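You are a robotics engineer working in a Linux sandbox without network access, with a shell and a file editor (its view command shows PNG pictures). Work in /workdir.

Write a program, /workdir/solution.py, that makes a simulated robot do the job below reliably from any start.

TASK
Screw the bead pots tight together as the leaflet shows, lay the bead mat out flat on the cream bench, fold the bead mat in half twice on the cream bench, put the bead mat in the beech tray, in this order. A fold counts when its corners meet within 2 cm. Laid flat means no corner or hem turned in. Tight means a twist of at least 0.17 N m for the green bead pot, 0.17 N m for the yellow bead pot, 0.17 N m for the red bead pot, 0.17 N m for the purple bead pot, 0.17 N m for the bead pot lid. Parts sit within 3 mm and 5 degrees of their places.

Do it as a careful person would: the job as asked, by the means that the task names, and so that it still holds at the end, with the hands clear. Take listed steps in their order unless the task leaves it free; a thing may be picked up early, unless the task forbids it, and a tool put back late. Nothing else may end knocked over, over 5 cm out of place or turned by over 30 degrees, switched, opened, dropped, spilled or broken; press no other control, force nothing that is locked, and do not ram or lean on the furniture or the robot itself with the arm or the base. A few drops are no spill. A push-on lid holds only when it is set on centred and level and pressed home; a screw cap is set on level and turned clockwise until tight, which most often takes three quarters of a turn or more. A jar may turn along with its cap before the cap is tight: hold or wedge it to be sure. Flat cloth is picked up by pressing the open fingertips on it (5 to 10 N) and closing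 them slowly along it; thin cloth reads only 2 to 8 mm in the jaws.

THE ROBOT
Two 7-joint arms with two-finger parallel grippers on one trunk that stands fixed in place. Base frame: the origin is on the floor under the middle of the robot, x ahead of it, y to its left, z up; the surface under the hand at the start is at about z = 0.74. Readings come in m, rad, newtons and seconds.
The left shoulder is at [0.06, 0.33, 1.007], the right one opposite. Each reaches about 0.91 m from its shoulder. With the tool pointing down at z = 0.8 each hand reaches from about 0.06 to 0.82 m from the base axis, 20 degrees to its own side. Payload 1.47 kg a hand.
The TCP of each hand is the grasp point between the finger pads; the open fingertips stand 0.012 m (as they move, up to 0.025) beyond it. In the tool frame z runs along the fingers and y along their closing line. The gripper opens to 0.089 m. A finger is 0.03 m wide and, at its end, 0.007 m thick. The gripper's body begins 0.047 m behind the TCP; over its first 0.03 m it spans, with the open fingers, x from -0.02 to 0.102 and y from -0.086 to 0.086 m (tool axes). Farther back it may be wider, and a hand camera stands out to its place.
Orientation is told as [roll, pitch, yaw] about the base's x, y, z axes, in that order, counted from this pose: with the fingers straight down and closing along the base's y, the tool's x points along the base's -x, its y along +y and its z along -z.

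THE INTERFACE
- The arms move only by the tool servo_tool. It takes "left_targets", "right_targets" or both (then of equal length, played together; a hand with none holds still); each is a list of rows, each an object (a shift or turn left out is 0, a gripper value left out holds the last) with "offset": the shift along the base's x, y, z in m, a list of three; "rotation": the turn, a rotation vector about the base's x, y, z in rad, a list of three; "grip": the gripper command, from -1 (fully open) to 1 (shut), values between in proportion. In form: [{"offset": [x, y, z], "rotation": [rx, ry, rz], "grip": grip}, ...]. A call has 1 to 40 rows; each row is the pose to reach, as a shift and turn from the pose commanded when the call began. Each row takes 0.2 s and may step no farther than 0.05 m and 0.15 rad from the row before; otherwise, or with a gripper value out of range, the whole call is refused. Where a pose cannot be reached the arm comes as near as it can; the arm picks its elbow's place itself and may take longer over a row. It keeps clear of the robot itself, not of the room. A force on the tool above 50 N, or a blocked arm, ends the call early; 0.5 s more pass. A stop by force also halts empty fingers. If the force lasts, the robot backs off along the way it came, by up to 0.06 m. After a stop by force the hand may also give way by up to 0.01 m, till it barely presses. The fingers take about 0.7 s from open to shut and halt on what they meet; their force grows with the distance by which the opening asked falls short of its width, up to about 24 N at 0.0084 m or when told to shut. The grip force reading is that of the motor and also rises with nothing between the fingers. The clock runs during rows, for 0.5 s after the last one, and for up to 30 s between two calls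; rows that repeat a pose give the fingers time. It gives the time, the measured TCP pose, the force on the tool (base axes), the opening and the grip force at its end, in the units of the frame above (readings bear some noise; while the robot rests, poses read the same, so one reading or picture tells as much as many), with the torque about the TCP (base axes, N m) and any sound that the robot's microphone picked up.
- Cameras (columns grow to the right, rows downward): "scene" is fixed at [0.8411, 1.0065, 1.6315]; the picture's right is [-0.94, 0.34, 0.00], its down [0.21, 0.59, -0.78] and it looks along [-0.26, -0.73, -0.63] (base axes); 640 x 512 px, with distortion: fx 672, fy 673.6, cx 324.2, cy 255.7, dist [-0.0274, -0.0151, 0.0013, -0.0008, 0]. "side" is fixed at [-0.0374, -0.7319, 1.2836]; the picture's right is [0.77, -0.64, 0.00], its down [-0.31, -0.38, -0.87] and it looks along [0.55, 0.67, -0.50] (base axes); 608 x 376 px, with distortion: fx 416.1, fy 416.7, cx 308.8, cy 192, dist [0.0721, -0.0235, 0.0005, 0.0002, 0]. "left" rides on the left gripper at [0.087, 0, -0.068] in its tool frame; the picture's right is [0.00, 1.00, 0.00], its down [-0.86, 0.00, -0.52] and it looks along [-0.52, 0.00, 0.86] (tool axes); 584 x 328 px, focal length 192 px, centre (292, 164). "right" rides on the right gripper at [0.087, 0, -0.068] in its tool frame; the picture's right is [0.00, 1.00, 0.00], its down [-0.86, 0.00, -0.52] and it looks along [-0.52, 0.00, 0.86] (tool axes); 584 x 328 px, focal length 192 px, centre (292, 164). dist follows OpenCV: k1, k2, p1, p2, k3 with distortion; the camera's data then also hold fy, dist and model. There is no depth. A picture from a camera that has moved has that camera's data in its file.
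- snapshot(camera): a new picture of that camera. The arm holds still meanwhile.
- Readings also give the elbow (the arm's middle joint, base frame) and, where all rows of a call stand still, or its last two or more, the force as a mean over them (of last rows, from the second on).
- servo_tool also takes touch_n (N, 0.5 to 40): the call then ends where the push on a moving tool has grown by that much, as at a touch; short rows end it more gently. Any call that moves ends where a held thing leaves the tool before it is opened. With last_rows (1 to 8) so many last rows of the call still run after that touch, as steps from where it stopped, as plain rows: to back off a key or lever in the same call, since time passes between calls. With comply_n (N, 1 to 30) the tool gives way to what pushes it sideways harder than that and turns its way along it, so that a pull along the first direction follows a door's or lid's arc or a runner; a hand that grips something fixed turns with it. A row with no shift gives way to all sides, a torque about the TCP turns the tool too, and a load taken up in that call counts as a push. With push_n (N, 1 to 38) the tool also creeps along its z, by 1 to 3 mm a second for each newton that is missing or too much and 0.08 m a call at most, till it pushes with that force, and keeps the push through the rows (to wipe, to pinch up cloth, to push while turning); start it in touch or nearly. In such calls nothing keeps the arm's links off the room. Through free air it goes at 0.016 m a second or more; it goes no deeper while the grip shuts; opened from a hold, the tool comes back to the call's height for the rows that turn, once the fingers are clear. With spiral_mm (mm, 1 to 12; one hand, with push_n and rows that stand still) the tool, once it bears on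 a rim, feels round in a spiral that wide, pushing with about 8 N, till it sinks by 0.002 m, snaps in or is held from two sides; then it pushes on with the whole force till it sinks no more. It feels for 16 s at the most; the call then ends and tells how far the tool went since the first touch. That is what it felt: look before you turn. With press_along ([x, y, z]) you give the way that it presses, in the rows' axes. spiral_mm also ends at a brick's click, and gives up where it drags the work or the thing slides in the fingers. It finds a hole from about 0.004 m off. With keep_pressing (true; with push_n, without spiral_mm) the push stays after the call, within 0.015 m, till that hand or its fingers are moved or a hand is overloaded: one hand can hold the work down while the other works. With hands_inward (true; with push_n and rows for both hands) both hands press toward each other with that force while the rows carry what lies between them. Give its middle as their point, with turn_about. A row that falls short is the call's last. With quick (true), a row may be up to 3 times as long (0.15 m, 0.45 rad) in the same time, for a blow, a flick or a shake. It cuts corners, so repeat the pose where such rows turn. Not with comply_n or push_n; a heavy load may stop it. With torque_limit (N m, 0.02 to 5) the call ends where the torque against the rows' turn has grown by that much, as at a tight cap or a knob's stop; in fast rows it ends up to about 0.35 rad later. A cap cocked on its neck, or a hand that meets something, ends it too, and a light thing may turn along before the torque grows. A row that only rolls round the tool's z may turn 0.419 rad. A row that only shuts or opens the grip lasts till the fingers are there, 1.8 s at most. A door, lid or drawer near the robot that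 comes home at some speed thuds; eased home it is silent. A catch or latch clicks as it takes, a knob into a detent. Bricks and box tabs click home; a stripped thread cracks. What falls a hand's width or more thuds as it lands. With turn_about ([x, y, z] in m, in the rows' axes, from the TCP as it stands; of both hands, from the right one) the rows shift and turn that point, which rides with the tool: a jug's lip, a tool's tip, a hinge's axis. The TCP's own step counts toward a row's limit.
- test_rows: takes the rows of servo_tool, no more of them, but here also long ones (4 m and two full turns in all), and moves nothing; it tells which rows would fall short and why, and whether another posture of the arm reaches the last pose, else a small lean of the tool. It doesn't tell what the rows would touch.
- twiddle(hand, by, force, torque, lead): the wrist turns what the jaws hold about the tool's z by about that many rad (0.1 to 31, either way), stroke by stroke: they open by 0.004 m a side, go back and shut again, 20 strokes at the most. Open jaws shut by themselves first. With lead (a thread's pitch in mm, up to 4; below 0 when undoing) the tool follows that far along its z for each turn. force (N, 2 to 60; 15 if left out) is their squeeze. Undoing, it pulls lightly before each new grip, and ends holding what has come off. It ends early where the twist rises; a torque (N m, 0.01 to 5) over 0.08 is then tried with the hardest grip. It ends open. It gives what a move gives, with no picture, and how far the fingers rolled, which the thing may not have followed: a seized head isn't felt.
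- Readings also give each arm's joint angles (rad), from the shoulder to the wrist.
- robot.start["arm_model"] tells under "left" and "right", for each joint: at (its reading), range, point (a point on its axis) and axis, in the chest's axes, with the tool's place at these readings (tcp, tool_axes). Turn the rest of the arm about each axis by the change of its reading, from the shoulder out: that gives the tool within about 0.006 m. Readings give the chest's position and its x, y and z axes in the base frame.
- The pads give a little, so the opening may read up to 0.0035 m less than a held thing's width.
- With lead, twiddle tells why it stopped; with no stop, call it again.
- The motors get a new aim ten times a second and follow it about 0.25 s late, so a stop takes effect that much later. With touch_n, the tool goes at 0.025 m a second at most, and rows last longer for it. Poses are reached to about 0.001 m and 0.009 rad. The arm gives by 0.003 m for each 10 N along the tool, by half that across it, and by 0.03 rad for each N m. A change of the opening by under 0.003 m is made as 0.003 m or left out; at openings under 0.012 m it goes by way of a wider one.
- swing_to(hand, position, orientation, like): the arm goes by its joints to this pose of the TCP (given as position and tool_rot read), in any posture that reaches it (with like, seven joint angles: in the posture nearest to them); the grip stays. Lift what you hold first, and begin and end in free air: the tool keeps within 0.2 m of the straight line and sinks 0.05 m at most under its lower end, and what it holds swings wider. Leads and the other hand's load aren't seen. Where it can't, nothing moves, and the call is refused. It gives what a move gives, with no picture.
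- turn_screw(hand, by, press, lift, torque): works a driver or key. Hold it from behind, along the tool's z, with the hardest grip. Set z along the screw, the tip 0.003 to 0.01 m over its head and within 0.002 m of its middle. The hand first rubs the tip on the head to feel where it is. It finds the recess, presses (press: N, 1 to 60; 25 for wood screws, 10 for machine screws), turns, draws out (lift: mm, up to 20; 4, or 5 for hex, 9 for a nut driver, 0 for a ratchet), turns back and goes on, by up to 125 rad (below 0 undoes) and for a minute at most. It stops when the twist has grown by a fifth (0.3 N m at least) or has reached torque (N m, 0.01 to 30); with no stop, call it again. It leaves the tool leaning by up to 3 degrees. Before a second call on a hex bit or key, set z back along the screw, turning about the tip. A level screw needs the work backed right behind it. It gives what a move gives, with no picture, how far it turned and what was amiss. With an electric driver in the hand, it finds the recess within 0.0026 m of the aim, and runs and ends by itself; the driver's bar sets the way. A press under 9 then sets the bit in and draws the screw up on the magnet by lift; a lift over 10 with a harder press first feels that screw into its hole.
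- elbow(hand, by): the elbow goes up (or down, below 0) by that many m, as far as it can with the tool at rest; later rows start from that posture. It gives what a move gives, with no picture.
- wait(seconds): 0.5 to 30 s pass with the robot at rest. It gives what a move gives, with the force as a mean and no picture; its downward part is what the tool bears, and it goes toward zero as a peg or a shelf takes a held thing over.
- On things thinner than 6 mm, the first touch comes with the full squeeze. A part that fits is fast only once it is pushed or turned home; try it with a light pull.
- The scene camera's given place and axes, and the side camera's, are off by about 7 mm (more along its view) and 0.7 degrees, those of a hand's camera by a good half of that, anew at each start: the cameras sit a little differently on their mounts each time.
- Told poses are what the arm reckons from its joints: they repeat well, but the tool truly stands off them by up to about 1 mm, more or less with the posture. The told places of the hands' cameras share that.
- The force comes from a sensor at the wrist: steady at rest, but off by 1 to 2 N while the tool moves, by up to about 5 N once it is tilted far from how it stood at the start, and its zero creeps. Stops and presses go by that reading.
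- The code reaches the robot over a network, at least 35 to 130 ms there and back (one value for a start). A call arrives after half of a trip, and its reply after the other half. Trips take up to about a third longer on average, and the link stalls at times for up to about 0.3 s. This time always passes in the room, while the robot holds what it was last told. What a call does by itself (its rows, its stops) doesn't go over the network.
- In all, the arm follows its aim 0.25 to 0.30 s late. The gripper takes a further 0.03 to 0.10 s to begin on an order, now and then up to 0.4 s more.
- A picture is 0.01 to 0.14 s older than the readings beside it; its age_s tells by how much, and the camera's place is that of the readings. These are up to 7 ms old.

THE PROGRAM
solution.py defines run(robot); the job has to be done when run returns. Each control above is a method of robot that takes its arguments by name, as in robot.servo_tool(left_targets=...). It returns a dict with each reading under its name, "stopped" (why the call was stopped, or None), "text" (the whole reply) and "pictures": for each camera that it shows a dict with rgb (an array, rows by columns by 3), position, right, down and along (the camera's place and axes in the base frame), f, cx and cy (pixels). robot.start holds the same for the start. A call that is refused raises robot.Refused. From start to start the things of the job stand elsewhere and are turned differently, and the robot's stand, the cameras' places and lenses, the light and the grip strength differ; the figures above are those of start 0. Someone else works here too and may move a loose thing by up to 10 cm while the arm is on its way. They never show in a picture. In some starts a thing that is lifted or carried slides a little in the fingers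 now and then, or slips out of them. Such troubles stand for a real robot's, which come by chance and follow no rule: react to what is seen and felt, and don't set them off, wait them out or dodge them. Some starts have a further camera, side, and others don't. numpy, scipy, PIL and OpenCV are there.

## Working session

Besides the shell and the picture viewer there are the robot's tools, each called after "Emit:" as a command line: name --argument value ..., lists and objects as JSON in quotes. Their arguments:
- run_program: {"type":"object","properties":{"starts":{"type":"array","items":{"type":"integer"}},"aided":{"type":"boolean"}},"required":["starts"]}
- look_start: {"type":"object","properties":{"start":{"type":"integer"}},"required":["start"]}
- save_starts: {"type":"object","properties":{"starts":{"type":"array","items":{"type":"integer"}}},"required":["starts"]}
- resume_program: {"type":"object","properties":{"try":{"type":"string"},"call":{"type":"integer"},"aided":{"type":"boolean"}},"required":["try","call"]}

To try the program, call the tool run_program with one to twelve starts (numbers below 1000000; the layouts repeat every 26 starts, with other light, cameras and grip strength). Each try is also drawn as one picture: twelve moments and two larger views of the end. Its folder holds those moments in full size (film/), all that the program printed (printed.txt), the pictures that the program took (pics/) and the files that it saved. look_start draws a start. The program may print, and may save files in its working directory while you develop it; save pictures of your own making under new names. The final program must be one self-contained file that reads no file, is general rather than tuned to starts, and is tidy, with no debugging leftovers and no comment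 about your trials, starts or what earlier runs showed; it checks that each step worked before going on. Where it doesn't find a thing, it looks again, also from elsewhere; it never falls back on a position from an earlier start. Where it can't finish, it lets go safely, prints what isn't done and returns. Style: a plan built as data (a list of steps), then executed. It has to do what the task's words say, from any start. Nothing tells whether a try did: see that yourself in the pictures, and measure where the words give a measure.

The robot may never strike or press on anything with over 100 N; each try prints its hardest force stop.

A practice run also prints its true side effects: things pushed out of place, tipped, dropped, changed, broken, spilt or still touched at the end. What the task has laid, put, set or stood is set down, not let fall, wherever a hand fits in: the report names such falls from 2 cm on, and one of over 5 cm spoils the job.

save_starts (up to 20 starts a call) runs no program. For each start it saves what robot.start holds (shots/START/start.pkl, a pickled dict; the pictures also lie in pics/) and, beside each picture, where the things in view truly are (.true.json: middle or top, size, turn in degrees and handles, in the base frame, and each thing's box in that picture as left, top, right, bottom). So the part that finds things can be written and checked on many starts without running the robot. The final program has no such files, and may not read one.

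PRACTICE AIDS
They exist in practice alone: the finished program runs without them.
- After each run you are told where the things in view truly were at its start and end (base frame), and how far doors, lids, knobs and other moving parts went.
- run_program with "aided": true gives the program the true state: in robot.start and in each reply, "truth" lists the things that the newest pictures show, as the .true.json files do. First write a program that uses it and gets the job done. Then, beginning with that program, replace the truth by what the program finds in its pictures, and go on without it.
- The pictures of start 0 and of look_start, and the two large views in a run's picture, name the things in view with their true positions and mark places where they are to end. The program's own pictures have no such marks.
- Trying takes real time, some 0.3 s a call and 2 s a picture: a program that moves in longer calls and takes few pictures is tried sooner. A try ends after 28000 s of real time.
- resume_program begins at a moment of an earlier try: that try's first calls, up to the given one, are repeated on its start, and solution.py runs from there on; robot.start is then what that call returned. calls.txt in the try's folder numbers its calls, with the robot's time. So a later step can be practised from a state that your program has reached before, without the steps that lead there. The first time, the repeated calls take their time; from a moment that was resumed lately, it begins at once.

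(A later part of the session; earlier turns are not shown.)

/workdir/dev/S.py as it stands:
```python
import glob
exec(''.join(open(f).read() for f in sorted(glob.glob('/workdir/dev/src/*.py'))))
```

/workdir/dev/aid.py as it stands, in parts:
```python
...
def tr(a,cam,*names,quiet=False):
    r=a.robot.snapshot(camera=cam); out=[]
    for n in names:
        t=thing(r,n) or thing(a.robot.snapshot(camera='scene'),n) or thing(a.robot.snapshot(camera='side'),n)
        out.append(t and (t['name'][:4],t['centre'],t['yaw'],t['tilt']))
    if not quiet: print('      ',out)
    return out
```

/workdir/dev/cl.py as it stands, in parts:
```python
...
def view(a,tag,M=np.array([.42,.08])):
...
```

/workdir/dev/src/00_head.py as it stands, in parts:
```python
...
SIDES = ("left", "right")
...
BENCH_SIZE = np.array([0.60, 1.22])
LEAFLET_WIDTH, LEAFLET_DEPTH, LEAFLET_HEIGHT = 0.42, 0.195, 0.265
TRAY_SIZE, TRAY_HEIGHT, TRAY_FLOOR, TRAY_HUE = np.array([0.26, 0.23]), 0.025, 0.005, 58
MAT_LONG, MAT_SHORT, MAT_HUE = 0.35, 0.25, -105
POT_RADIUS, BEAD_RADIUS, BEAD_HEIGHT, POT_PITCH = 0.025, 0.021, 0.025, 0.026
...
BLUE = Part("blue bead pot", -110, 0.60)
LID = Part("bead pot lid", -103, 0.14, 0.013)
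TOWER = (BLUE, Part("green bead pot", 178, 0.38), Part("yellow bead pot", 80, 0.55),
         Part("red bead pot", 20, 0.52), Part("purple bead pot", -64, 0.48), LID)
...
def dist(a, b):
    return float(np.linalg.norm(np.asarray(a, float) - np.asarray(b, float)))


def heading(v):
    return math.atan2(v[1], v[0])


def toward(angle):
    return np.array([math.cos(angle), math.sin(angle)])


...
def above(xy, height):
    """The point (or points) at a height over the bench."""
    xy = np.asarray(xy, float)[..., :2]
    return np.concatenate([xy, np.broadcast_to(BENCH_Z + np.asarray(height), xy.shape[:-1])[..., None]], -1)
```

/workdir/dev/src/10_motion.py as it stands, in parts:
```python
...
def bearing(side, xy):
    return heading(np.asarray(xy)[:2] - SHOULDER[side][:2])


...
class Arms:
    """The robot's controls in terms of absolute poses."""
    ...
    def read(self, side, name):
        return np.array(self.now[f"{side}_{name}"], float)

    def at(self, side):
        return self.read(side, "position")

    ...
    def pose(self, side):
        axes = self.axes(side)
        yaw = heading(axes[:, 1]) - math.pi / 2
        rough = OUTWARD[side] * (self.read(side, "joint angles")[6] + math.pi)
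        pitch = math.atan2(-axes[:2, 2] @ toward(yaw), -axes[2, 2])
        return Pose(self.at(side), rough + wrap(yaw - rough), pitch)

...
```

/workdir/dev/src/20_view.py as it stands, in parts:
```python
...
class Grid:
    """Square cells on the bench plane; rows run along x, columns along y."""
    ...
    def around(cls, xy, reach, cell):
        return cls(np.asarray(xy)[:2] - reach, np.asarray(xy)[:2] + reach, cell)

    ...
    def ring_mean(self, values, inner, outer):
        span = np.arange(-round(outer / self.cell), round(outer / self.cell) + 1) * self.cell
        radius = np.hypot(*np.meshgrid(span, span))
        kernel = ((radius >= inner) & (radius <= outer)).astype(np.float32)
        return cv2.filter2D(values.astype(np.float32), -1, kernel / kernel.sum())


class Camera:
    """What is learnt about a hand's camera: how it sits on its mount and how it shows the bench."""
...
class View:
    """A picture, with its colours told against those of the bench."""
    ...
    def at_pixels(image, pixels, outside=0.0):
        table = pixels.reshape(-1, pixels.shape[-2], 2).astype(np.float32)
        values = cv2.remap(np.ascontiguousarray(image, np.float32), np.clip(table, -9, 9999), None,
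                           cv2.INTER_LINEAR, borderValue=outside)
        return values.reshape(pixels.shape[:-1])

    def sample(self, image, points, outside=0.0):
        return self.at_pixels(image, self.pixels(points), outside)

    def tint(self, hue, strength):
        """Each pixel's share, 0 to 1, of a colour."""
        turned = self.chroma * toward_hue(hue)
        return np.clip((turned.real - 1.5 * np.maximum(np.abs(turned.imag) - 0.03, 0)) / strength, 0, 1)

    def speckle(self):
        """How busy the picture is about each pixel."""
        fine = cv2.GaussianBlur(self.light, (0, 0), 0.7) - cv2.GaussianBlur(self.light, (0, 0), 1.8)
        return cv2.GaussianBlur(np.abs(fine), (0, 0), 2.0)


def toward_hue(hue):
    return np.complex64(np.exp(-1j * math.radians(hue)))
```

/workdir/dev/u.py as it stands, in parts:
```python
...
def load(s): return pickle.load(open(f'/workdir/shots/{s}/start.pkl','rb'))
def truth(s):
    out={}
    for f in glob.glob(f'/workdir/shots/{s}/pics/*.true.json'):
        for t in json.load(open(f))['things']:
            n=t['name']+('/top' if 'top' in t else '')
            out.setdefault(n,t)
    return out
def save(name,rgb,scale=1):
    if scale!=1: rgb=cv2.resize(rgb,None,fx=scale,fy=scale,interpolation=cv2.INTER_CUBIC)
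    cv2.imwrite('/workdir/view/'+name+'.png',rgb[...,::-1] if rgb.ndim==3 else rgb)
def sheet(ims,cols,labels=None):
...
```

Emit:
run_program --starts '[0,2,5,9,12,18]'

```text
start 0: the program ran to its end; ended at 8 s after 10 calls; force stops 0; side effects: none; picture: runs/022_start0/film.png
truly, at the start (base frame, m): blue bead pot middle [0.578, 0.153, 0.756], turned 87.0 degrees; green bead pot middle [0.674, -0.043, 0.756], turned 127.0 degrees; yellow bead pot middle [0.494, 0.053, 0.756], turned -48.0 degrees; red bead pot middle [0.559, -0.067, 0.756], turned -78.0 degrees; purple bead pot middle [0.683, -0.25, 0.756], turned 137.0 degrees; bead pot lid middle [0.775, 0.319, 0.747], turned 41.0 degrees; bead mat middle [0.519, 0.259, 0.76], its own corners [[0.529, 0.393, 0.741], [0.552, 0.29, 0.741], [0.532, 0.222, 0.785], [0.523, 0.31, 0.795]], 25% lying open; cream bench top [0.637, -0.04, 0.74], turned -90.0 degrees; beech tray top [0.488, -0.334, 0.745], turned -86.0 degrees; beech tray middle [0.488, -0.334, 0.752], turned -86.0 degrees; bead pot leaflet middle [0.831, -0.04, 0.873], turned -90.0 degrees
truly, at the end (base frame, m): blue bead pot middle [0.578, 0.153, 0.756], turned 87.0 degrees; green bead pot middle [0.674, -0.043, 0.756], turned 127.0 degrees; yellow bead pot middle [0.494, 0.053, 0.756], turned -48.0 degrees; red bead pot middle [0.559, -0.067, 0.756], turned -78.0 degrees; purple bead pot middle [0.683, -0.25, 0.756], turned 137.0 degrees; bead pot lid middle [0.775, 0.319, 0.747], turned 41.0 degrees; bead mat middle [0.519, 0.259, 0.76], its own corners [[0.529, 0.393, 0.741], [0.552, 0.29, 0.741], [0.532, 0.222, 0.785], [0.523, 0.31, 0.795]], 25% lying open; cream bench top [0.637, -0.04, 0.74], turned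 -90.0 degrees; beech tray top [0.488, -0.334, 0.745], turned -86.0 degrees; beech tray middle [0.488, -0.334, 0.752], turned -86.0 degrees; bead pot leaflet middle [0.831, -0.04, 0.873], turned -90.0 degrees

start 2: the program ran to its end; ended at 8 s after 10 calls; force stops 0; side effects: none; picture: runs/022_start2/film.png
truly, at the start (base frame, m): blue bead pot middle [0.668, 0.109, 0.756], turned 114.0 degrees; green bead pot middle [0.621, -0.128, 0.756], turned 78.0 degrees; yellow bead pot middle [0.643, 0.021, 0.756], turned -63.0 degrees; red bead pot middle [0.664, 0.211, 0.756], turned -163.0 degrees; purple bead pot middle [0.708, -0.067, 0.756], turned -142.0 degrees; bead pot lid middle [0.889, 0.181, 0.747], turned 157.0 degrees; bead mat middle [0.476, 0.213, 0.756], its own corners [[0.436, 0.335, 0.76], [0.511, 0.237, 0.75], [0.395, 0.079, 0.746], [0.574, 0.27, 0.741]], 35% lying open; cream bench top [0.687, -0.09, 0.74], turned -90.0 degrees; beech tray top [0.605, -0.342, 0.745], turned -82.0 degrees
truly, at the end (base frame, m): blue bead pot middle [0.668, 0.109, 0.756], turned 114.0 degrees; green bead pot middle [0.621, -0.128, 0.756], turned 78.0 degrees; yellow bead pot middle [0.643, 0.021, 0.756], turned -63.0 degrees; red bead pot middle [0.664, 0.211, 0.756], turned -163.0 degrees; purple bead pot middle [0.708, -0.067, 0.756], turned -142.0 degrees; bead pot lid middle [0.889, 0.181, 0.747], turned 157.0 degrees; bead mat middle [0.476, 0.213, 0.756], its own corners [[0.436, 0.335, 0.76], [0.511, 0.237, 0.75], [0.395, 0.079, 0.746], [0.574, 0.27, 0.741]], 35% lying open; cream bench top [0.687, -0.09, 0.74], turned -90.0 degrees; beech tray top [0.605, -0.342, 0.745], turned -82.0 degrees; beech tray middle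 [0.605, -0.342, 0.752], turned -82.0 degrees; bead pot leaflet middle [0.868, -0.098, 0.873], turned -90.0 degrees

start 5: the program ran to its end; ended at 8 s after 10 calls; force stops 0; side effects: none; picture: runs/022_start5/film.png
truly, at the start (base frame, m): blue bead pot middle [0.638, 0.153, 0.756], turned -109.0 degrees; green bead pot middle [0.578, -0.086, 0.756], turned -146.0 degrees; yellow bead pot middle [0.689, 0.062, 0.756], turned -84.0 degrees; red bead pot middle [0.68, -0.05, 0.756], turned 56.0 degrees; purple bead pot middle [0.627, -0.207, 0.756], turned 16.0 degrees; bead pot lid middle [0.676, 0.235, 0.747], turned -96.0 degrees; bead mat middle [0.501, 0.263, 0.758], its own corners [[0.486, 0.387, 0.765], [0.543, 0.294, 0.741], [0.506, 0.221, 0.778], [0.516, 0.294, 0.783]], 24% lying open; cream bench top [0.687, -0.04, 0.74], turned -90.0 degrees; beech tray top [0.54, -0.404, 0.745], turned -82.0 degrees; beech tray middle [0.54, -0.404, 0.752], turned -82.0 degrees
truly, at the end (base frame, m): blue bead pot middle [0.638, 0.153, 0.756], turned -109.0 degrees; green bead pot middle [0.578, -0.086, 0.756], turned -146.0 degrees; yellow bead pot middle [0.689, 0.062, 0.756], turned -84.0 degrees; red bead pot middle [0.68, -0.05, 0.756], turned 56.0 degrees; purple bead pot middle [0.627, -0.207, 0.756], turned 16.0 degrees; bead pot lid middle [0.676, 0.235, 0.747], turned -96.0 degrees; bead mat middle [0.501, 0.263, 0.758], its own corners [[0.486, 0.387, 0.765], [0.543, 0.294, 0.741], [0.506, 0.221, 0.778], [0.516, 0.294, 0.783]], 24% lying open; cream bench top [0.687, -0.04, 0.74], turned -90.0 degrees; beech tray top [0.54, -0.404, 0.745], turned -82.0 degrees; beech tray middle [0.54, -0.404, 0.752], turned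 -82.0 degrees; bead pot leaflet middle [0.863, -0.074, 0.873], turned -95.0 degrees

start 9: the program ran to its end; ended at 19 s after 12 calls; force stops 0; side effects: none; picture: runs/022_start9/film.png
truly, at the start (base frame, m): blue bead pot middle [0.425, -0.175, 0.756], turned 50.0 degrees; green bead pot middle [0.513, -0.192, 0.756], turned 8.0 degrees; yellow bead pot middle [0.471, -0.054, 0.756], turned -159.0 degrees; red bead pot middle [0.667, 0.096, 0.756], turned 70.0 degrees; purple bead pot middle [0.432, -0.358, 0.756], turned -14.0 degrees; bead pot lid middle [0.515, 0.062, 0.747], turned -54.0 degrees; bead mat middle [0.379, 0.092, 0.76], its own corners [[0.369, 0.213, 0.755], [0.418, 0.101, 0.753], [0.361, 0.038, 0.789], [0.462, 0.129, 0.741]], 25% lying open; cream bench top [0.537, -0.19, 0.74], turned -90.0 degrees; beech tray top [0.432, -0.57, 0.745], turned -99.0 degrees; beech tray middle [0.432, -0.57, 0.752], turned -99.0 degrees; bead pot leaflet middle [0.721, -0.222, 0.873], turned -92.0 degrees
truly, at the end (base frame, m): blue bead pot middle [0.425, -0.175, 0.756], turned 50.0 degrees; green bead pot middle [0.513, -0.192, 0.756], turned 8.0 degrees; yellow bead pot middle [0.471, -0.054, 0.756], turned -159.0 degrees; red bead pot middle [0.667, 0.096, 0.756], turned 70.0 degrees; purple bead pot middle [0.432, -0.358, 0.756], turned -14.0 degrees; bead pot lid middle [0.515, 0.062, 0.747], turned -54.0 degrees; bead mat middle [0.379, 0.092, 0.76], its own corners [[0.369, 0.213, 0.755], [0.418, 0.101, 0.753], [0.361, 0.038, 0.789], [0.462, 0.129, 0.741]], 25% lying open; cream bench top [0.537, -0.19, 0.74], turned -90.0 degrees; beech tray top [0.432, -0.57, 0.745], turned -99.0 degrees; beech tray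 middle [0.432, -0.57, 0.752], turned -99.0 degrees; bead pot leaflet middle [0.721, -0.222, 0.873], turned -92.0 degrees

start 12: the program ran to its end; ended at 8 s after 10 calls; force stops 0; side effects: none; picture: runs/022_start12/film.png
truly, at the start (base frame, m): blue bead pot middle [0.65, 0.034, 0.756], turned 87.0 degrees; green bead pot middle [0.614, -0.092, 0.756], turned -127.0 degrees; yellow bead pot middle [0.699, 0.273, 0.756], turned -32.0 degrees; red bead pot middle [0.618, 0.114, 0.756], turned -32.0 degrees; purple bead pot middle [0.725, 0.039, 0.756], turned -106.0 degrees; bead pot lid middle [0.855, 0.272, 0.747], turned -128.0 degrees; bead mat middle [0.482, 0.24, 0.757], its own corners [[0.438, 0.358, 0.755], [0.514, 0.264, 0.749], [0.418, 0.111, 0.78], [0.562, 0.306, 0.741]], 31% lying open; cream bench top [0.687, -0.04, 0.74], turned -90.0 degrees; beech tray top [0.659, -0.433, 0.745], turned -76.0 degrees
truly, at the end (base frame, m): blue bead pot middle [0.65, 0.034, 0.756], turned 87.0 degrees; green bead pot middle [0.614, -0.092, 0.756], turned -127.0 degrees; yellow bead pot middle [0.699, 0.273, 0.756], turned -32.0 degrees; red bead pot middle [0.618, 0.114, 0.756], turned -32.0 degrees; purple bead pot middle [0.725, 0.039, 0.756], turned -106.0 degrees; bead pot lid middle [0.855, 0.272, 0.747], turned -128.0 degrees; bead mat middle [0.482, 0.24, 0.757], its own corners [[0.438, 0.358, 0.755], [0.514, 0.264, 0.749], [0.418, 0.111, 0.78], [0.562, 0.306, 0.741]], 31% lying open; cream bench top [0.687, -0.04, 0.74], turned -90.0 degrees; beech tray top [0.659, -0.433, 0.745], turned -76.0 degrees; beech tray middle [0.659, -0.433, 0.752], turned -76.0 degrees

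start 18: the program ran to its end; ended at 19 s after 12 calls; force stops 0; side effects: none; picture: runs/022_start18/film.png
truly, at the start (base frame, m): blue bead pot middle [0.523, 0.714, 0.756], turned -55.0 degrees; green bead pot middle [0.495, 0.56, 0.756], turned -172.0 degrees; yellow bead pot middle [0.574, 0.608, 0.756], turned 93.0 degrees; red bead pot middle [0.413, 0.455, 0.756], turned 64.0 degrees; purple bead pot middle [0.568, 0.361, 0.756], turned 25.0 degrees; bead pot lid middle [0.609, 0.702, 0.747], turned 17.0 degrees; bead mat middle [0.363, 0.722, 0.757], its own corners [[0.408, 0.85, 0.773], [0.404, 0.735, 0.741], [0.35, 0.687, 0.772], [0.43, 0.74, 0.741]], 28% lying open; cream bench top [0.537, 0.41, 0.74], turned -90.0 degrees; beech tray top [0.479, 0.02, 0.745], turned -109.0 degrees; beech tray middle [0.479, 0.02, 0.752], turned -109.0 degrees; bead pot leaflet middle [0.731, 0.41, 0.873], turned -90.0 degrees
truly, at the end (base frame, m): blue bead pot middle [0.523, 0.714, 0.756], turned -55.0 degrees; green bead pot middle [0.495, 0.56, 0.756], turned -172.0 degrees; yellow bead pot middle [0.574, 0.608, 0.756], turned 93.0 degrees; red bead pot middle [0.413, 0.455, 0.756], turned 64.0 degrees; purple bead pot middle [0.568, 0.361, 0.756], turned 25.0 degrees; bead pot lid middle [0.609, 0.702, 0.747], turned 17.0 degrees; bead mat middle [0.363, 0.722, 0.757], its own corners [[0.408, 0.85, 0.773], [0.404, 0.735, 0.741], [0.35, 0.687, 0.772], [0.43, 0.74, 0.741]], 28% lying open; cream bench top [0.537, 0.41, 0.74], turned -90.0 degrees; beech tray top [0.479, 0.02, 0.745], turned -109.0 degrees; beech tray middle [0.479, 0.02, 0.752], turned -109.0 degrees; bead pot leaflet middle [0.731, 0.41, 0.873], turned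 -90.0 degrees
```

```bash
ls /workdir/runs
```

```text
003_start5
004_start11
005_start11
006_start22
007_start5
008_start5
009_start22
010_start22
011_start22
012_start22
013_start22
014_start22
015_start22
016_start22
017_start22
018_start22
019_start22
020_start22
021_start22
022_start0
022_start12
022_start18
022_start2
022_start5
022_start9
```

```bash
cd /workdir/dev; cat ../runs/022_start9/calls.txt | tr '\n' ';'; python3 - <<'E'
from u import *
from S import *
ims=[]
for s in (2,9):
    V=pickle.load(open(f'../runs/022_start{s}/survey.pkl','rb'))
    ims+=[cv2.resize(p['rgb'],None,fx=.62,fy=.62,interpolation=cv2.INTER_AREA) for c,p in V]
    print([np.round(p['position'],2).tolist() for c,p in V])
save('s',sheet(ims,4))
E
```

```text
1 5.1 s servo_tool;2 11.1 s servo_tool;3 12.6 s servo_tool;4 12.7 s snapshot;5 12.8 s snapshot;6 14.9 s servo_tool;7 16.9 s servo_tool;8 17.0 s snapshot;9 17.1 s snapshot;10 19.0 s servo_tool;11 19.1 s snapshot;12 19.3 s snapshot;[[0.35, 0.25, 1.16], [0.29, -0.13, 1.15], [0.35, 0.32, 1.1], [0.35, -0.28, 1.1], [0.56, 0.17, 0.98], [0.56, -0.21, 0.98], [0.47, 0.27, 0.98], [0.47, -0.3, 0.98]]
[[0.37, 0.05, 1.06], [0.3, -0.36, 1.13], [0.35, 0.1, 1.1], [0.35, -0.5, 1.1], [0.56, -0.05, 0.98], [0.56, -0.43, 0.98], [0.47, 0.05, 0.98], [0.47, -0.52, 0.98]]
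```

View /workdir/view/s.png

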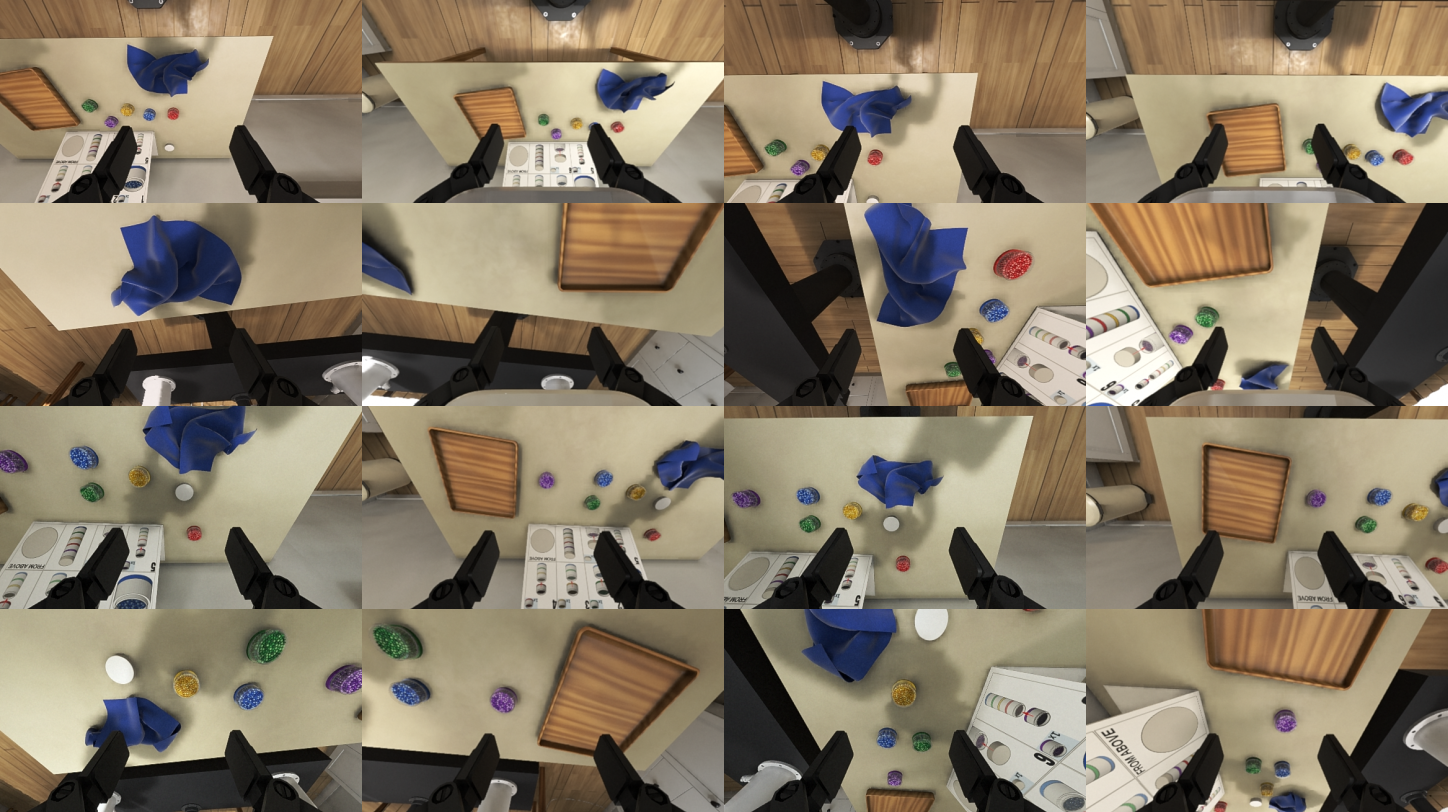

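```bash
cd /workdir/dev; python3 - <<'E'
from u import *
from S import *
class R: pass
for s in range(26):
    r=load(s); o=R(); o.start=r; a=Arms(o)
    print(s,[(round(a.pose(h).yaw,2),round(bearing(h,a.at(h)),2),r[h+'_joint angles'][6],r[h+'_joint angles'][4]) for h in SIDES],end=' | ' if s%2==0 else '\n')
r=load(9); print([j['range'] for j in r['arm_model']['right']['joints']] if 'joints' in r['arm_model']['right'] else r['arm_model']['right']); print(r['right_joint angles'], [k for k in r])
E
```

```text
0 [(np.float64(-0.0), -0.27, -2.545, -0.382), (np.float64(-0.0), 0.45, -2.564, -0.157)] | 1 [(np.float64(0.0), -0.46, -2.62, -0.07), (np.float64(0.0), 0.1, -2.691, -0.421)]
2 [(np.float64(0.0), -0.21, -2.679, -0.269), (np.float64(-0.0), 0.58, -2.416, -0.145)] | 3 [(np.float64(0.0), -0.55, -2.594, 0.002), (np.float64(0.0), 0.3, -2.433, -0.408)]
4 [(np.float64(0.0), -0.37, -2.496, -0.316), (np.float64(-0.0), 0.45, -2.56, -0.157)] | 5 [(np.float64(0.0), -0.36, -2.51, -0.283), (np.float64(0.0), 0.39, -2.557, -0.216)]
6 [(np.float64(0.0), -0.08, -2.365, -0.794), (np.float64(0.0), 0.48, -2.649, -0.009)] | 7 [(np.float64(-0.0), -0.7, -2.445, -0.002), (np.float64(-0.0), 0.23, -2.429, -0.449)]
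8 [(np.float64(0.0), -0.44, -2.625, -0.087), (np.float64(0.0), 0.43, -2.559, -0.176)] | 9 [(np.float64(0.0), -0.61, -2.52, -0.009), (np.float64(-6.28), -0.11, 2.58, 0.442)]
10 [(np.float64(-0.0), -0.42, -2.67, -0.061), (np.float64(-0.0), 0.54, -2.433, -0.162)] | 11 [(np.float64(0.0), -0.17, -2.553, -0.433), (np.float64(0.0), 0.38, -2.553, -0.23)]
12 [(np.float64(-0.0), -0.21, -2.909, -0.026), (np.float64(-0.0), 0.44, -2.564, -0.154)] | 13 [(np.float64(-0.0), -0.41, -2.676, -0.065), (np.float64(0.0), 0.18, -2.381, -0.571)]
14 [(np.float64(0.0), 0.0, -2.616, -0.62), (np.float64(0.0), 0.6, -2.452, -0.091)] | 15 [(np.float64(-0.0), -0.58, -2.417, -0.145), (np.float64(0.0), 0.25, -2.335, -0.609)]
16 [(np.float64(0.0), -0.45, -2.653, -0.051), (np.float64(0.0), 0.31, -2.433, -0.403)] | 17 [(np.float64(0.0), -0.49, -2.604, -0.063), (np.float64(-0.0), 0.4, -2.435, -0.333)]
18 [(np.float64(6.28), 0.55, 2.471, 0.138), (np.float64(-0.0), 0.75, -2.33, -0.08)] | 19 [(np.float64(0.0), -0.27, -2.491, -0.384), (np.float64(-0.0), 0.46, -2.564, -0.143)]
20 [(np.float64(0.0), -0.42, -2.67, -0.063), (np.float64(-0.0), 0.26, -2.419, -0.468)] | 21 [(np.float64(-0.0), -0.48, -2.634, -0.037), (np.float64(-0.0), 0.34, -2.426, -0.393)]
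22 [(np.float64(0.0), -0.32, -2.635, -0.187), (np.float64(0.0), 0.46, -2.478, -0.243)] | 23 [(np.float64(-0.0), -0.29, -2.499, -0.353), (np.float64(-0.0), 0.43, -2.559, -0.178)]
24 [(np.float64(-0.0), -0.22, -2.543, -0.351), (np.float64(-0.0), 0.53, -2.609, 0.005)] | 25 [(np.float64(0.0), -0.45, -2.63, -0.065), (np.float64(-0.0), 0.43, -2.457, -0.288)]
{'at': [-1.10479, -0.72466, 0.69656, 2.21203, 0.44122, 1.531, 2.57925], 'range': [[-3.05433, 3.05433], [-2.02458, 2.05949], [-3.05433, 3.05433], [-0.05236, 3.15905], [-3.05433, 3.05433], [-1.65806, 3.10669], [-3.05433, 3.05433]], 'point': [[0.06, -0.33, 0.0], [0.06, -0.33, 0.0], [-0.0273, -0.1565, 0.2194], [0.0164, -0.1683, 0.2461], [0.3256, -0.325, 0.3023], [0.3256, -0.325, 0.3023], [0.3898, -0.3655, 0.2052]], 'axis': [[0.0, 0.0, 1.0], [0.8934, 0.4493, 0.0], [-0.2978, 0.5922, 0.7488], [0.4694, 0.7738, -0.4252], [0.8442, -0.5344, -0.0405], [0.5349, 0.8449, 0.0016], [0.0002, 0.0017, -1.0]], 'slides': [False, False, False, False, False, False, False], 'tcp': [0.3898, -0.3652, 0.0554], 'tool_axes': [[-1.0, 0.0021, -0.0002], [0.0021, 1.0, 0.0017], [0.0002, 0.0017, -1.0]]}
[-1.105, -0.724, 0.696, 2.211, 0.442, 1.531, 2.58] ['stopped', 'text', 'time_s', 'left_position', 'left_tool_rot', 'left_ft_force', 'left_ft_torque', 'left_opening', 'left_finger_force', 'left_joint angles', 'left_elbow', 'right_position', 'right_tool_rot', 'right_ft_force', 'right_ft_torque', 'right_opening', 'right_finger_force', 'right_joint angles', 'right_elbow', 'chest position', 'chest axes', 'pictures', 'arm_model']
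```

```bash
cd /workdir; python3 - <<'E'
s=open('dev/src/20_view.py').read()
a=s.index('    def speckle(self):'); b=s.index('def toward_hue')
s=s[:a]+'''    def grain(self):
        """How dotted the picture is about each pixel; plain edges do not count."""
        return np.sqrt(np.maximum(cv2.cornerMinEigenVal(self.light, 5), 0))

    def whiteness(self):
        """How much bluer and how much lighter than the bench the pale pixels are, and which they are."""
        pale = (np.abs(self.chroma) < 0.33) * self.clear
        return (self.chroma * toward_hue(LID.hue)).real / LID.strength, self.light / 0.35, pale

    def bare_bench(self):
        chroma = cv2.GaussianBlur(self.chroma.real, (0, 0), 1) + 1j * cv2.GaussianBlur(self.chroma.imag, (0, 0), 1)
        lines = np.abs(cv2.GaussianBlur(self.light, (0, 0), 0.8) - cv2.GaussianBlur(self.light, (0, 0), 2.0))
        return ((np.abs(chroma) < 0.14) & ((chroma * toward_hue(LID.hue)).real < 0.075)
                & (cv2.GaussianBlur(lines, (0, 0), 1.5) < 0.03)).astype(np.float32)


'''+s[b:]
open('dev/src/20_view.py','w').write(s)
E
cat > dev/src/30_find.py <<'E'
# ---------------------------------------------------------------- finding things

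@dataclass(frozen=True)
class Box:
    """A rectangle on the bench plane; the first of its sizes runs along its yaw."""
    centre: np.ndarray
    size: np.ndarray
    yaw: float = 0.0

    def local(self, xy):
        return (np.asarray(xy)[..., :2] - self.centre) @ np.array([toward(self.yaw), toward(self.yaw + math.pi / 2)]).T

    def outside(self, xy):
        """The distance from the rim, below zero within."""
        over = np.abs(self.local(xy)) - self.size / 2
        return np.linalg.norm(np.maximum(over, 0), axis=-1) + np.minimum(over.max(-1), 0)

    @property
    def low(self):
        return self.centre - self.size / 2

    @property
    def high(self):
        return self.centre + self.size / 2


def fused(views, grid, image, height=0.0):
    """The mean over the views of image(view) on the grid, and how many views see each cell."""
    points = above(grid.points, height)
    seen = [view.sample(view.clear, points) for view in views]
    total = sum(view.sample(image(view), points) * weight for view, weight in zip(views, seen))
    return total / np.maximum(sum(seen), 1e-3), sum(seen)


def fit_box(grid, evidence, size, yaws):
    """The rectangle that has most evidence just inside its rim and least just outside, and its score."""
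    offsets = Grid.around((0, 0), math.ceil((np.linalg.norm(size) / 2 + 0.05) / grid.cell) * grid.cell
                          + grid.cell / 4, grid.cell).points + grid.cell / 4
    best = None, -np.inf
    for yaw in yaws:
        rim = Box(np.zeros(2), size, yaw).outside(offsets)
        kernel = (np.clip(-rim / grid.cell, -1, 1) * (np.abs(rim) < 0.04)).astype(np.float32)
        centre, score = grid.best(cv2.filter2D(evidence.astype(np.float32), -1, kernel / np.abs(kernel).sum(),
                                               borderType=cv2.BORDER_CONSTANT))
        if score > best[1]:
            best = Box(centre, size, float(yaw)), score
    return best


def find_bench(views):
    grid = Grid((0.05, -1.25), (1.15, 1.35), 0.005)
    share, seen = fused(views, grid, View.bare_bench)
    bench, score = fit_box(grid, (2 * share - 1) * np.minimum(seen, 1), BENCH_SIZE, [0.0])
    return bench if score > 0.25 else None


def find_leaflet(views, bench):
    grid = Grid(bench.low + (0.25, 0.0), bench.high + (0.05, 0.0), 0.004)
    points = above(grid.points, 0.0)
    bare = np.max([view.sample(view.bare_bench() * view.clear, points) for view in views], axis=0)
    seen = np.max([view.sample(view.clear, points) for view in views], axis=0)
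    evidence = (1 - 2 * bare) * seen * (bench.outside(grid.points) < -0.02)
    leaflet, score = fit_box(grid, evidence, np.array([LEAFLET_DEPTH, LEAFLET_WIDTH]), np.radians(np.arange(-16, 17, 2)))
    return leaflet if score > 0.25 else None


def find_tray(views, bench):
    grid = Grid(bench.low, bench.high, 0.004)
    share, seen = fused(views, grid, lambda view: view.tint(TRAY_HUE, 0.3), TRAY_HEIGHT * 0.7)
    evidence = (2 * share - 1) * np.minimum(seen, 1) * (bench.outside(grid.points) < -0.01)
    tray, score = fit_box(grid, evidence, TRAY_SIZE, np.radians(np.arange(-90, 90, 2)))
    return tray if score > 0.4 else None


def mat_share(view):
    return view.tint(MAT_HUE, 0.5)


def part_response(view, part, grid, foot):
    """How much each cell looks like the middle of a part, and whether the view shows the cell."""
    points = above(grid.points, foot + 0.013)
    seen = view.sample(view.clear, points)

    def contrast(image, weight, inner, outer):
        values = view.sample(image, points) * weight
        middle, ring = (grid.ring_mean(values, *span) / np.maximum(grid.ring_mean(weight, *span), 0.05)
                        for span in ((0, 0.018), (inner, outer)))
        return middle, ring

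    if part is LID:
        bluer, lighter, pale = view.whiteness()
        pale = view.sample(pale, points)
        gains = [np.subtract(*contrast(image, pale, 0.032, 0.042)) for image in (bluer, lighter)]
        response = np.clip(np.minimum(*gains), 0, 1) * grid.ring_mean(pale, 0, 0.02) ** 2
    else:
        middle, ring = contrast(view.tint(part.hue, part.strength), seen, 0.042, 0.052)
        response = middle - ring
        if part is BLUE:
            grain = grid.ring_mean(view.sample(view.grain(), points), 0, 0.013)
            response = (middle - 0.5 * ring) * np.clip(grain / 0.02, 0, 1)
    return response, np.clip(5 * grid.ring_mean(seen, 0, 0.025) - 4, 0, 1)


def spot(views, part, grid, foot=0.0, allowed=True):
    """The rough place of a part by all views together, and how sure it is."""
    responses, weights = np.moveaxis([part_response(view, part, grid, foot) for view in views], 1, 0)
    return grid.best((responses * weights).sum(0) / np.maximum(weights.sum(0), min(len(views), 1.5)) * allowed)


def outline(view, part, xy, foot):
    """Points on the part's clearest edges, about its axis, with their outward directions and weights."""
    facing = heading(view.origin[:2] - xy)
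    if part is LID:
        arcs = [(np.linspace(0, math.tau, 48, endpoint=False), POT_RADIUS, part.height, 1.0)]
    else:
        arcs = [(facing + np.linspace(-1.5, 1.5, 32), POT_RADIUS, 0.0, 1.0),
                (facing + math.pi + np.linspace(-1.3, 1.3, 20), BEAD_RADIUS, BEAD_HEIGHT, 0.3)]
    rows = [(radius * math.cos(a), radius * math.sin(a), foot + z, math.cos(a), math.sin(a), 0.0, weight)
            for angles, radius, z, weight in arcs for a in angles]
    rows = np.array(rows)
    return rows[:, :3], rows[:, 3:6], rows[:, 6]


def fit_part(view, part, guess, foot=0.0, reach=0.012):
    """The part's axis from its outline in one view, and the outline's contrast."""
    if part is LID:
        bluer, lighter, pale = view.whiteness()
        image = np.where(pale > 0, np.clip(bluer, -1, 2) * 0.4 + lighter * 0.6, 0.0)
    else:
        image = view.tint(part.hue, part.strength * 1.3)
    points, outward, weights = outline(view, part, guess, foot)
    middle = above(guess, 0.0)
    normals = view.pixels(middle + points + 0.001 * outward) - view.pixels(middle + points)
    normals *= 1.3 / np.linalg.norm(normals, axis=-1, keepdims=True)
    xy, contrast = np.asarray(guess, float), 0.0
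    for span, cell in ((reach, 0.001), (0.00125, 0.00025)):
        grid = Grid.around(xy, span + cell / 4, cell)
        pixels = view.pixels(above(grid.points, 0.0)[:, :, None] + points)
        seen = view.at_pixels(view.clear, pixels + normals) * weights
        steps = np.clip(view.at_pixels(image, pixels - normals) - view.at_pixels(image, pixels + normals), -0.3, 0.8)
        xy, contrast = grid.best((steps * seen).sum(-1) / np.maximum(seen.sum(-1), 0.8 * weights.sum()))
    return xy, contrast


@dataclass(frozen=True)
class Sighting:
    """Where a view shows a point on the axis of a part that has not moved since a certain time."""
    view: View
    landmark: tuple
    xy: np.ndarray
    height: float
    pixel: np.ndarray


def calibrate(cameras, sightings):
    """Fits the cameras' mounts and the landmarks to all sightings; returns the landmarks' places."""
    landmarks = {sighting.landmark: sighting.xy for sighting in sightings}
    index = {landmark: i for i, landmark in enumerate(landmarks)}
    spread = np.tile(np.repeat([0.004, 0.007], 3), len(cameras))

    def errors(values):
        mounts = dict(zip(cameras, (values[:spread.size] * spread).reshape(-1, 6)))
        places = values[spread.size:].reshape(-1, 2)
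        misses = [s.view.pixels(above(places[index[s.landmark]], s.height), mounts[s.view.camera]) - s.pixel
                  for s in sightings]
        return np.concatenate([np.ravel(misses) / 0.4, values[:spread.size] * 0.7])

    first = np.concatenate([np.concatenate([camera.mount for camera in cameras]) / spread, *landmarks.values()])
    scale = np.concatenate([np.ones(spread.size), np.full(2 * len(landmarks), 0.002)])
    values = optimize.least_squares(errors, first, x_scale=scale, loss="soft_l1", max_nfev=25).x
    for camera, mount in zip(cameras, (values[:spread.size] * spread).reshape(-1, 6)):
        camera.mount = mount
    return dict(zip(landmarks, values[spread.size:].reshape(-1, 2)))


E
cat > dev/t1.py <<'E'
import sys,time
from u import *
from S import *
import S
def test(V,s,verbose=True):
    t=truth(s); cams={h:Camera() for h in SIDES}; t0=time.time()
    views=[View(p,cams[c]) for c,p in V]
    b=find_bench(views); tb=np.array(t['cream bench/top']['top'][:2])
    if b is None: print(s,'no bench'); return
    lf=find_leaflet(views,b); tr=find_tray(views,b)
    o=f"{s} bench{np.round((b.centre-tb)*1000).astype(int)} leaf"+(f"{np.round((lf.centre-(np.array(t['bead pot leaflet']['centre'][:2]) if 'bead pot leaflet' in t else tb+[.194,0]))*1000).astype(int)}{round(math.degrees(lf.yaw))}{'' if 'bead pot leaflet' in t else '?'}" if lf else 'NONE')
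    o+=" tray"+(f"{np.round((tr.centre-t['beech tray/top']['top'][:2])*1000).astype(int)}{round((math.degrees(tr.yaw)-t['beech tray/top']['yaw'])%180-90)}" if tr else 'NONE')
    g=Grid(b.low,b.high,.003); ok=(lf.outside(g.points)>.015) if lf else True
    sg=[]; rough=[]
    for p in TOWER:
        xy,q=spot(views,p,g,0,ok); T=np.array(t[p.name]['centre'][:2])
        rough.append(f"{dist(xy,T)*1000:.0f}({q:.2f})")
        for v in views:
            f,c=fit_part(v,p,xy); h=p.height if p is LID else 0
            if c>.2: sg.append(Sighting(v,(p,0),f,h,v.pixels(above(f,h))))
    L=calibrate(list(cams.values()),sg)
    o+=' '+' '.join(rough)+f' n={len(sg)} '+str([round(dist(L[k],t[k[0].name]['centre'][:2])*1000,1) for k in L])+f' {time.time()-t0:.1f}s'
    print(o)
    if verbose:
        r=np.array([x.view.pixels(above(L[x.landmark],x.height))-x.pixel for x in sg]); print('   res',np.percentile(np.linalg.norm(r,axis=1),[50,80,95]).round(2),[(c.mount*1000).round(1).tolist() for c in cams.values()])
    return views,b
if __name__=='__main__':
    for s in (0,2,5,9,12,18):
        V=pickle.load(open(f'../runs/022_start{s}/survey.pkl','rb')); test(V,s)
E
cd dev; python3 t1.py
```

```text
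0 bench[ -7 -15] leaf[9 3]4 tray[ 2 -3]0 198(0.72) 16(0.59) 1(0.64) 4(0.75) 12(0.78) 4(1.00) n=31 [200.1, 1.2, 1.2, 1.5, 1.2, 5.0] 3.9s
   res [0.38 0.65 1.17] [[3.0, -0.0, 5.6, -0.4, -2.8, -9.1], [3.4, 0.9, 7.4, 3.3, 5.6, -7.7]]
2 bench[-7  0] leaf[-15  86]-2? tray[-1  6]0 6(0.91) 2(0.80) 2(0.87) 7(0.86) 1(0.84) 478(0.52) n=29 [1.1, 1.1, 2.3, 1.4, 1.2, 478.3] 4.8s
   res [0.39 0.62 1.69] [[0.5, -1.0, 5.5, -11.8, -8.5, 9.2], [-4.6, -1.5, -7.1, -5.4, 3.3, -7.3]]
5 bench[-2  5] leaf[-18 -25]-4? tray[1 3]0 6(0.87) 9(0.76) 16(0.75) 2(0.84) 1(0.81) 5(0.81) n=29 [1.4, 1.6, 1.7, 1.3, 0.9, 4.2] 4.5s
   res [0.27 0.53 0.81] [[-4.3, -2.3, 2.5, -3.1, 2.8, 2.8], [-1.8, 0.5, 3.5, -9.3, -5.3, 0.4]]
9 bench[-2 -5] leaf[-4  1]-2 tray[-1  1]1 3(0.84) 4(0.70) 5(0.70) 6(0.68) 1(0.81) 1(0.96) n=42 [0.6, 0.6, 0.8, 0.4, 0.3, 2.2] 4.2s
   res [0.35 0.67 0.92] [[5.0, 8.7, 6.9, 2.7, -3.3, 10.3], [-3.3, 1.5, 5.3, -1.8, -0.2, -4.2]]
12 bench[-2  5] leaf[-2  7]-2? tray[-2 -4]0 5(0.91) 7(0.83) 5(0.74) 4(0.82) 23(0.58) 5(0.82) n=26 [0.9, 0.6, 2.4, 0.9, 1.5, 2.8] 3.7s
   res [0.2  0.36 0.45] [[-2.5, 2.5, 7.2, -9.5, -1.6, -0.5], [4.3, -0.4, 0.5, -1.4, -2.0, -5.4]]
18 bench[  3 -15] leaf[ 3 -1]0 tray[1 1]1 2(0.81) 3(0.57) 1(0.75) 2(0.81) 4(0.78) 432(0.60) n=27 [3.3, 0.2, 3.9, 1.5, 1.0, 449.6] 4.1s
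   res [0.31 0.77 4.16] [[-0.2, -4.8, -6.4, -2.0, 5.3, 2.0], [-1.2, 1.3, 1.4, 3.3, 1.5, -2.8]]
```

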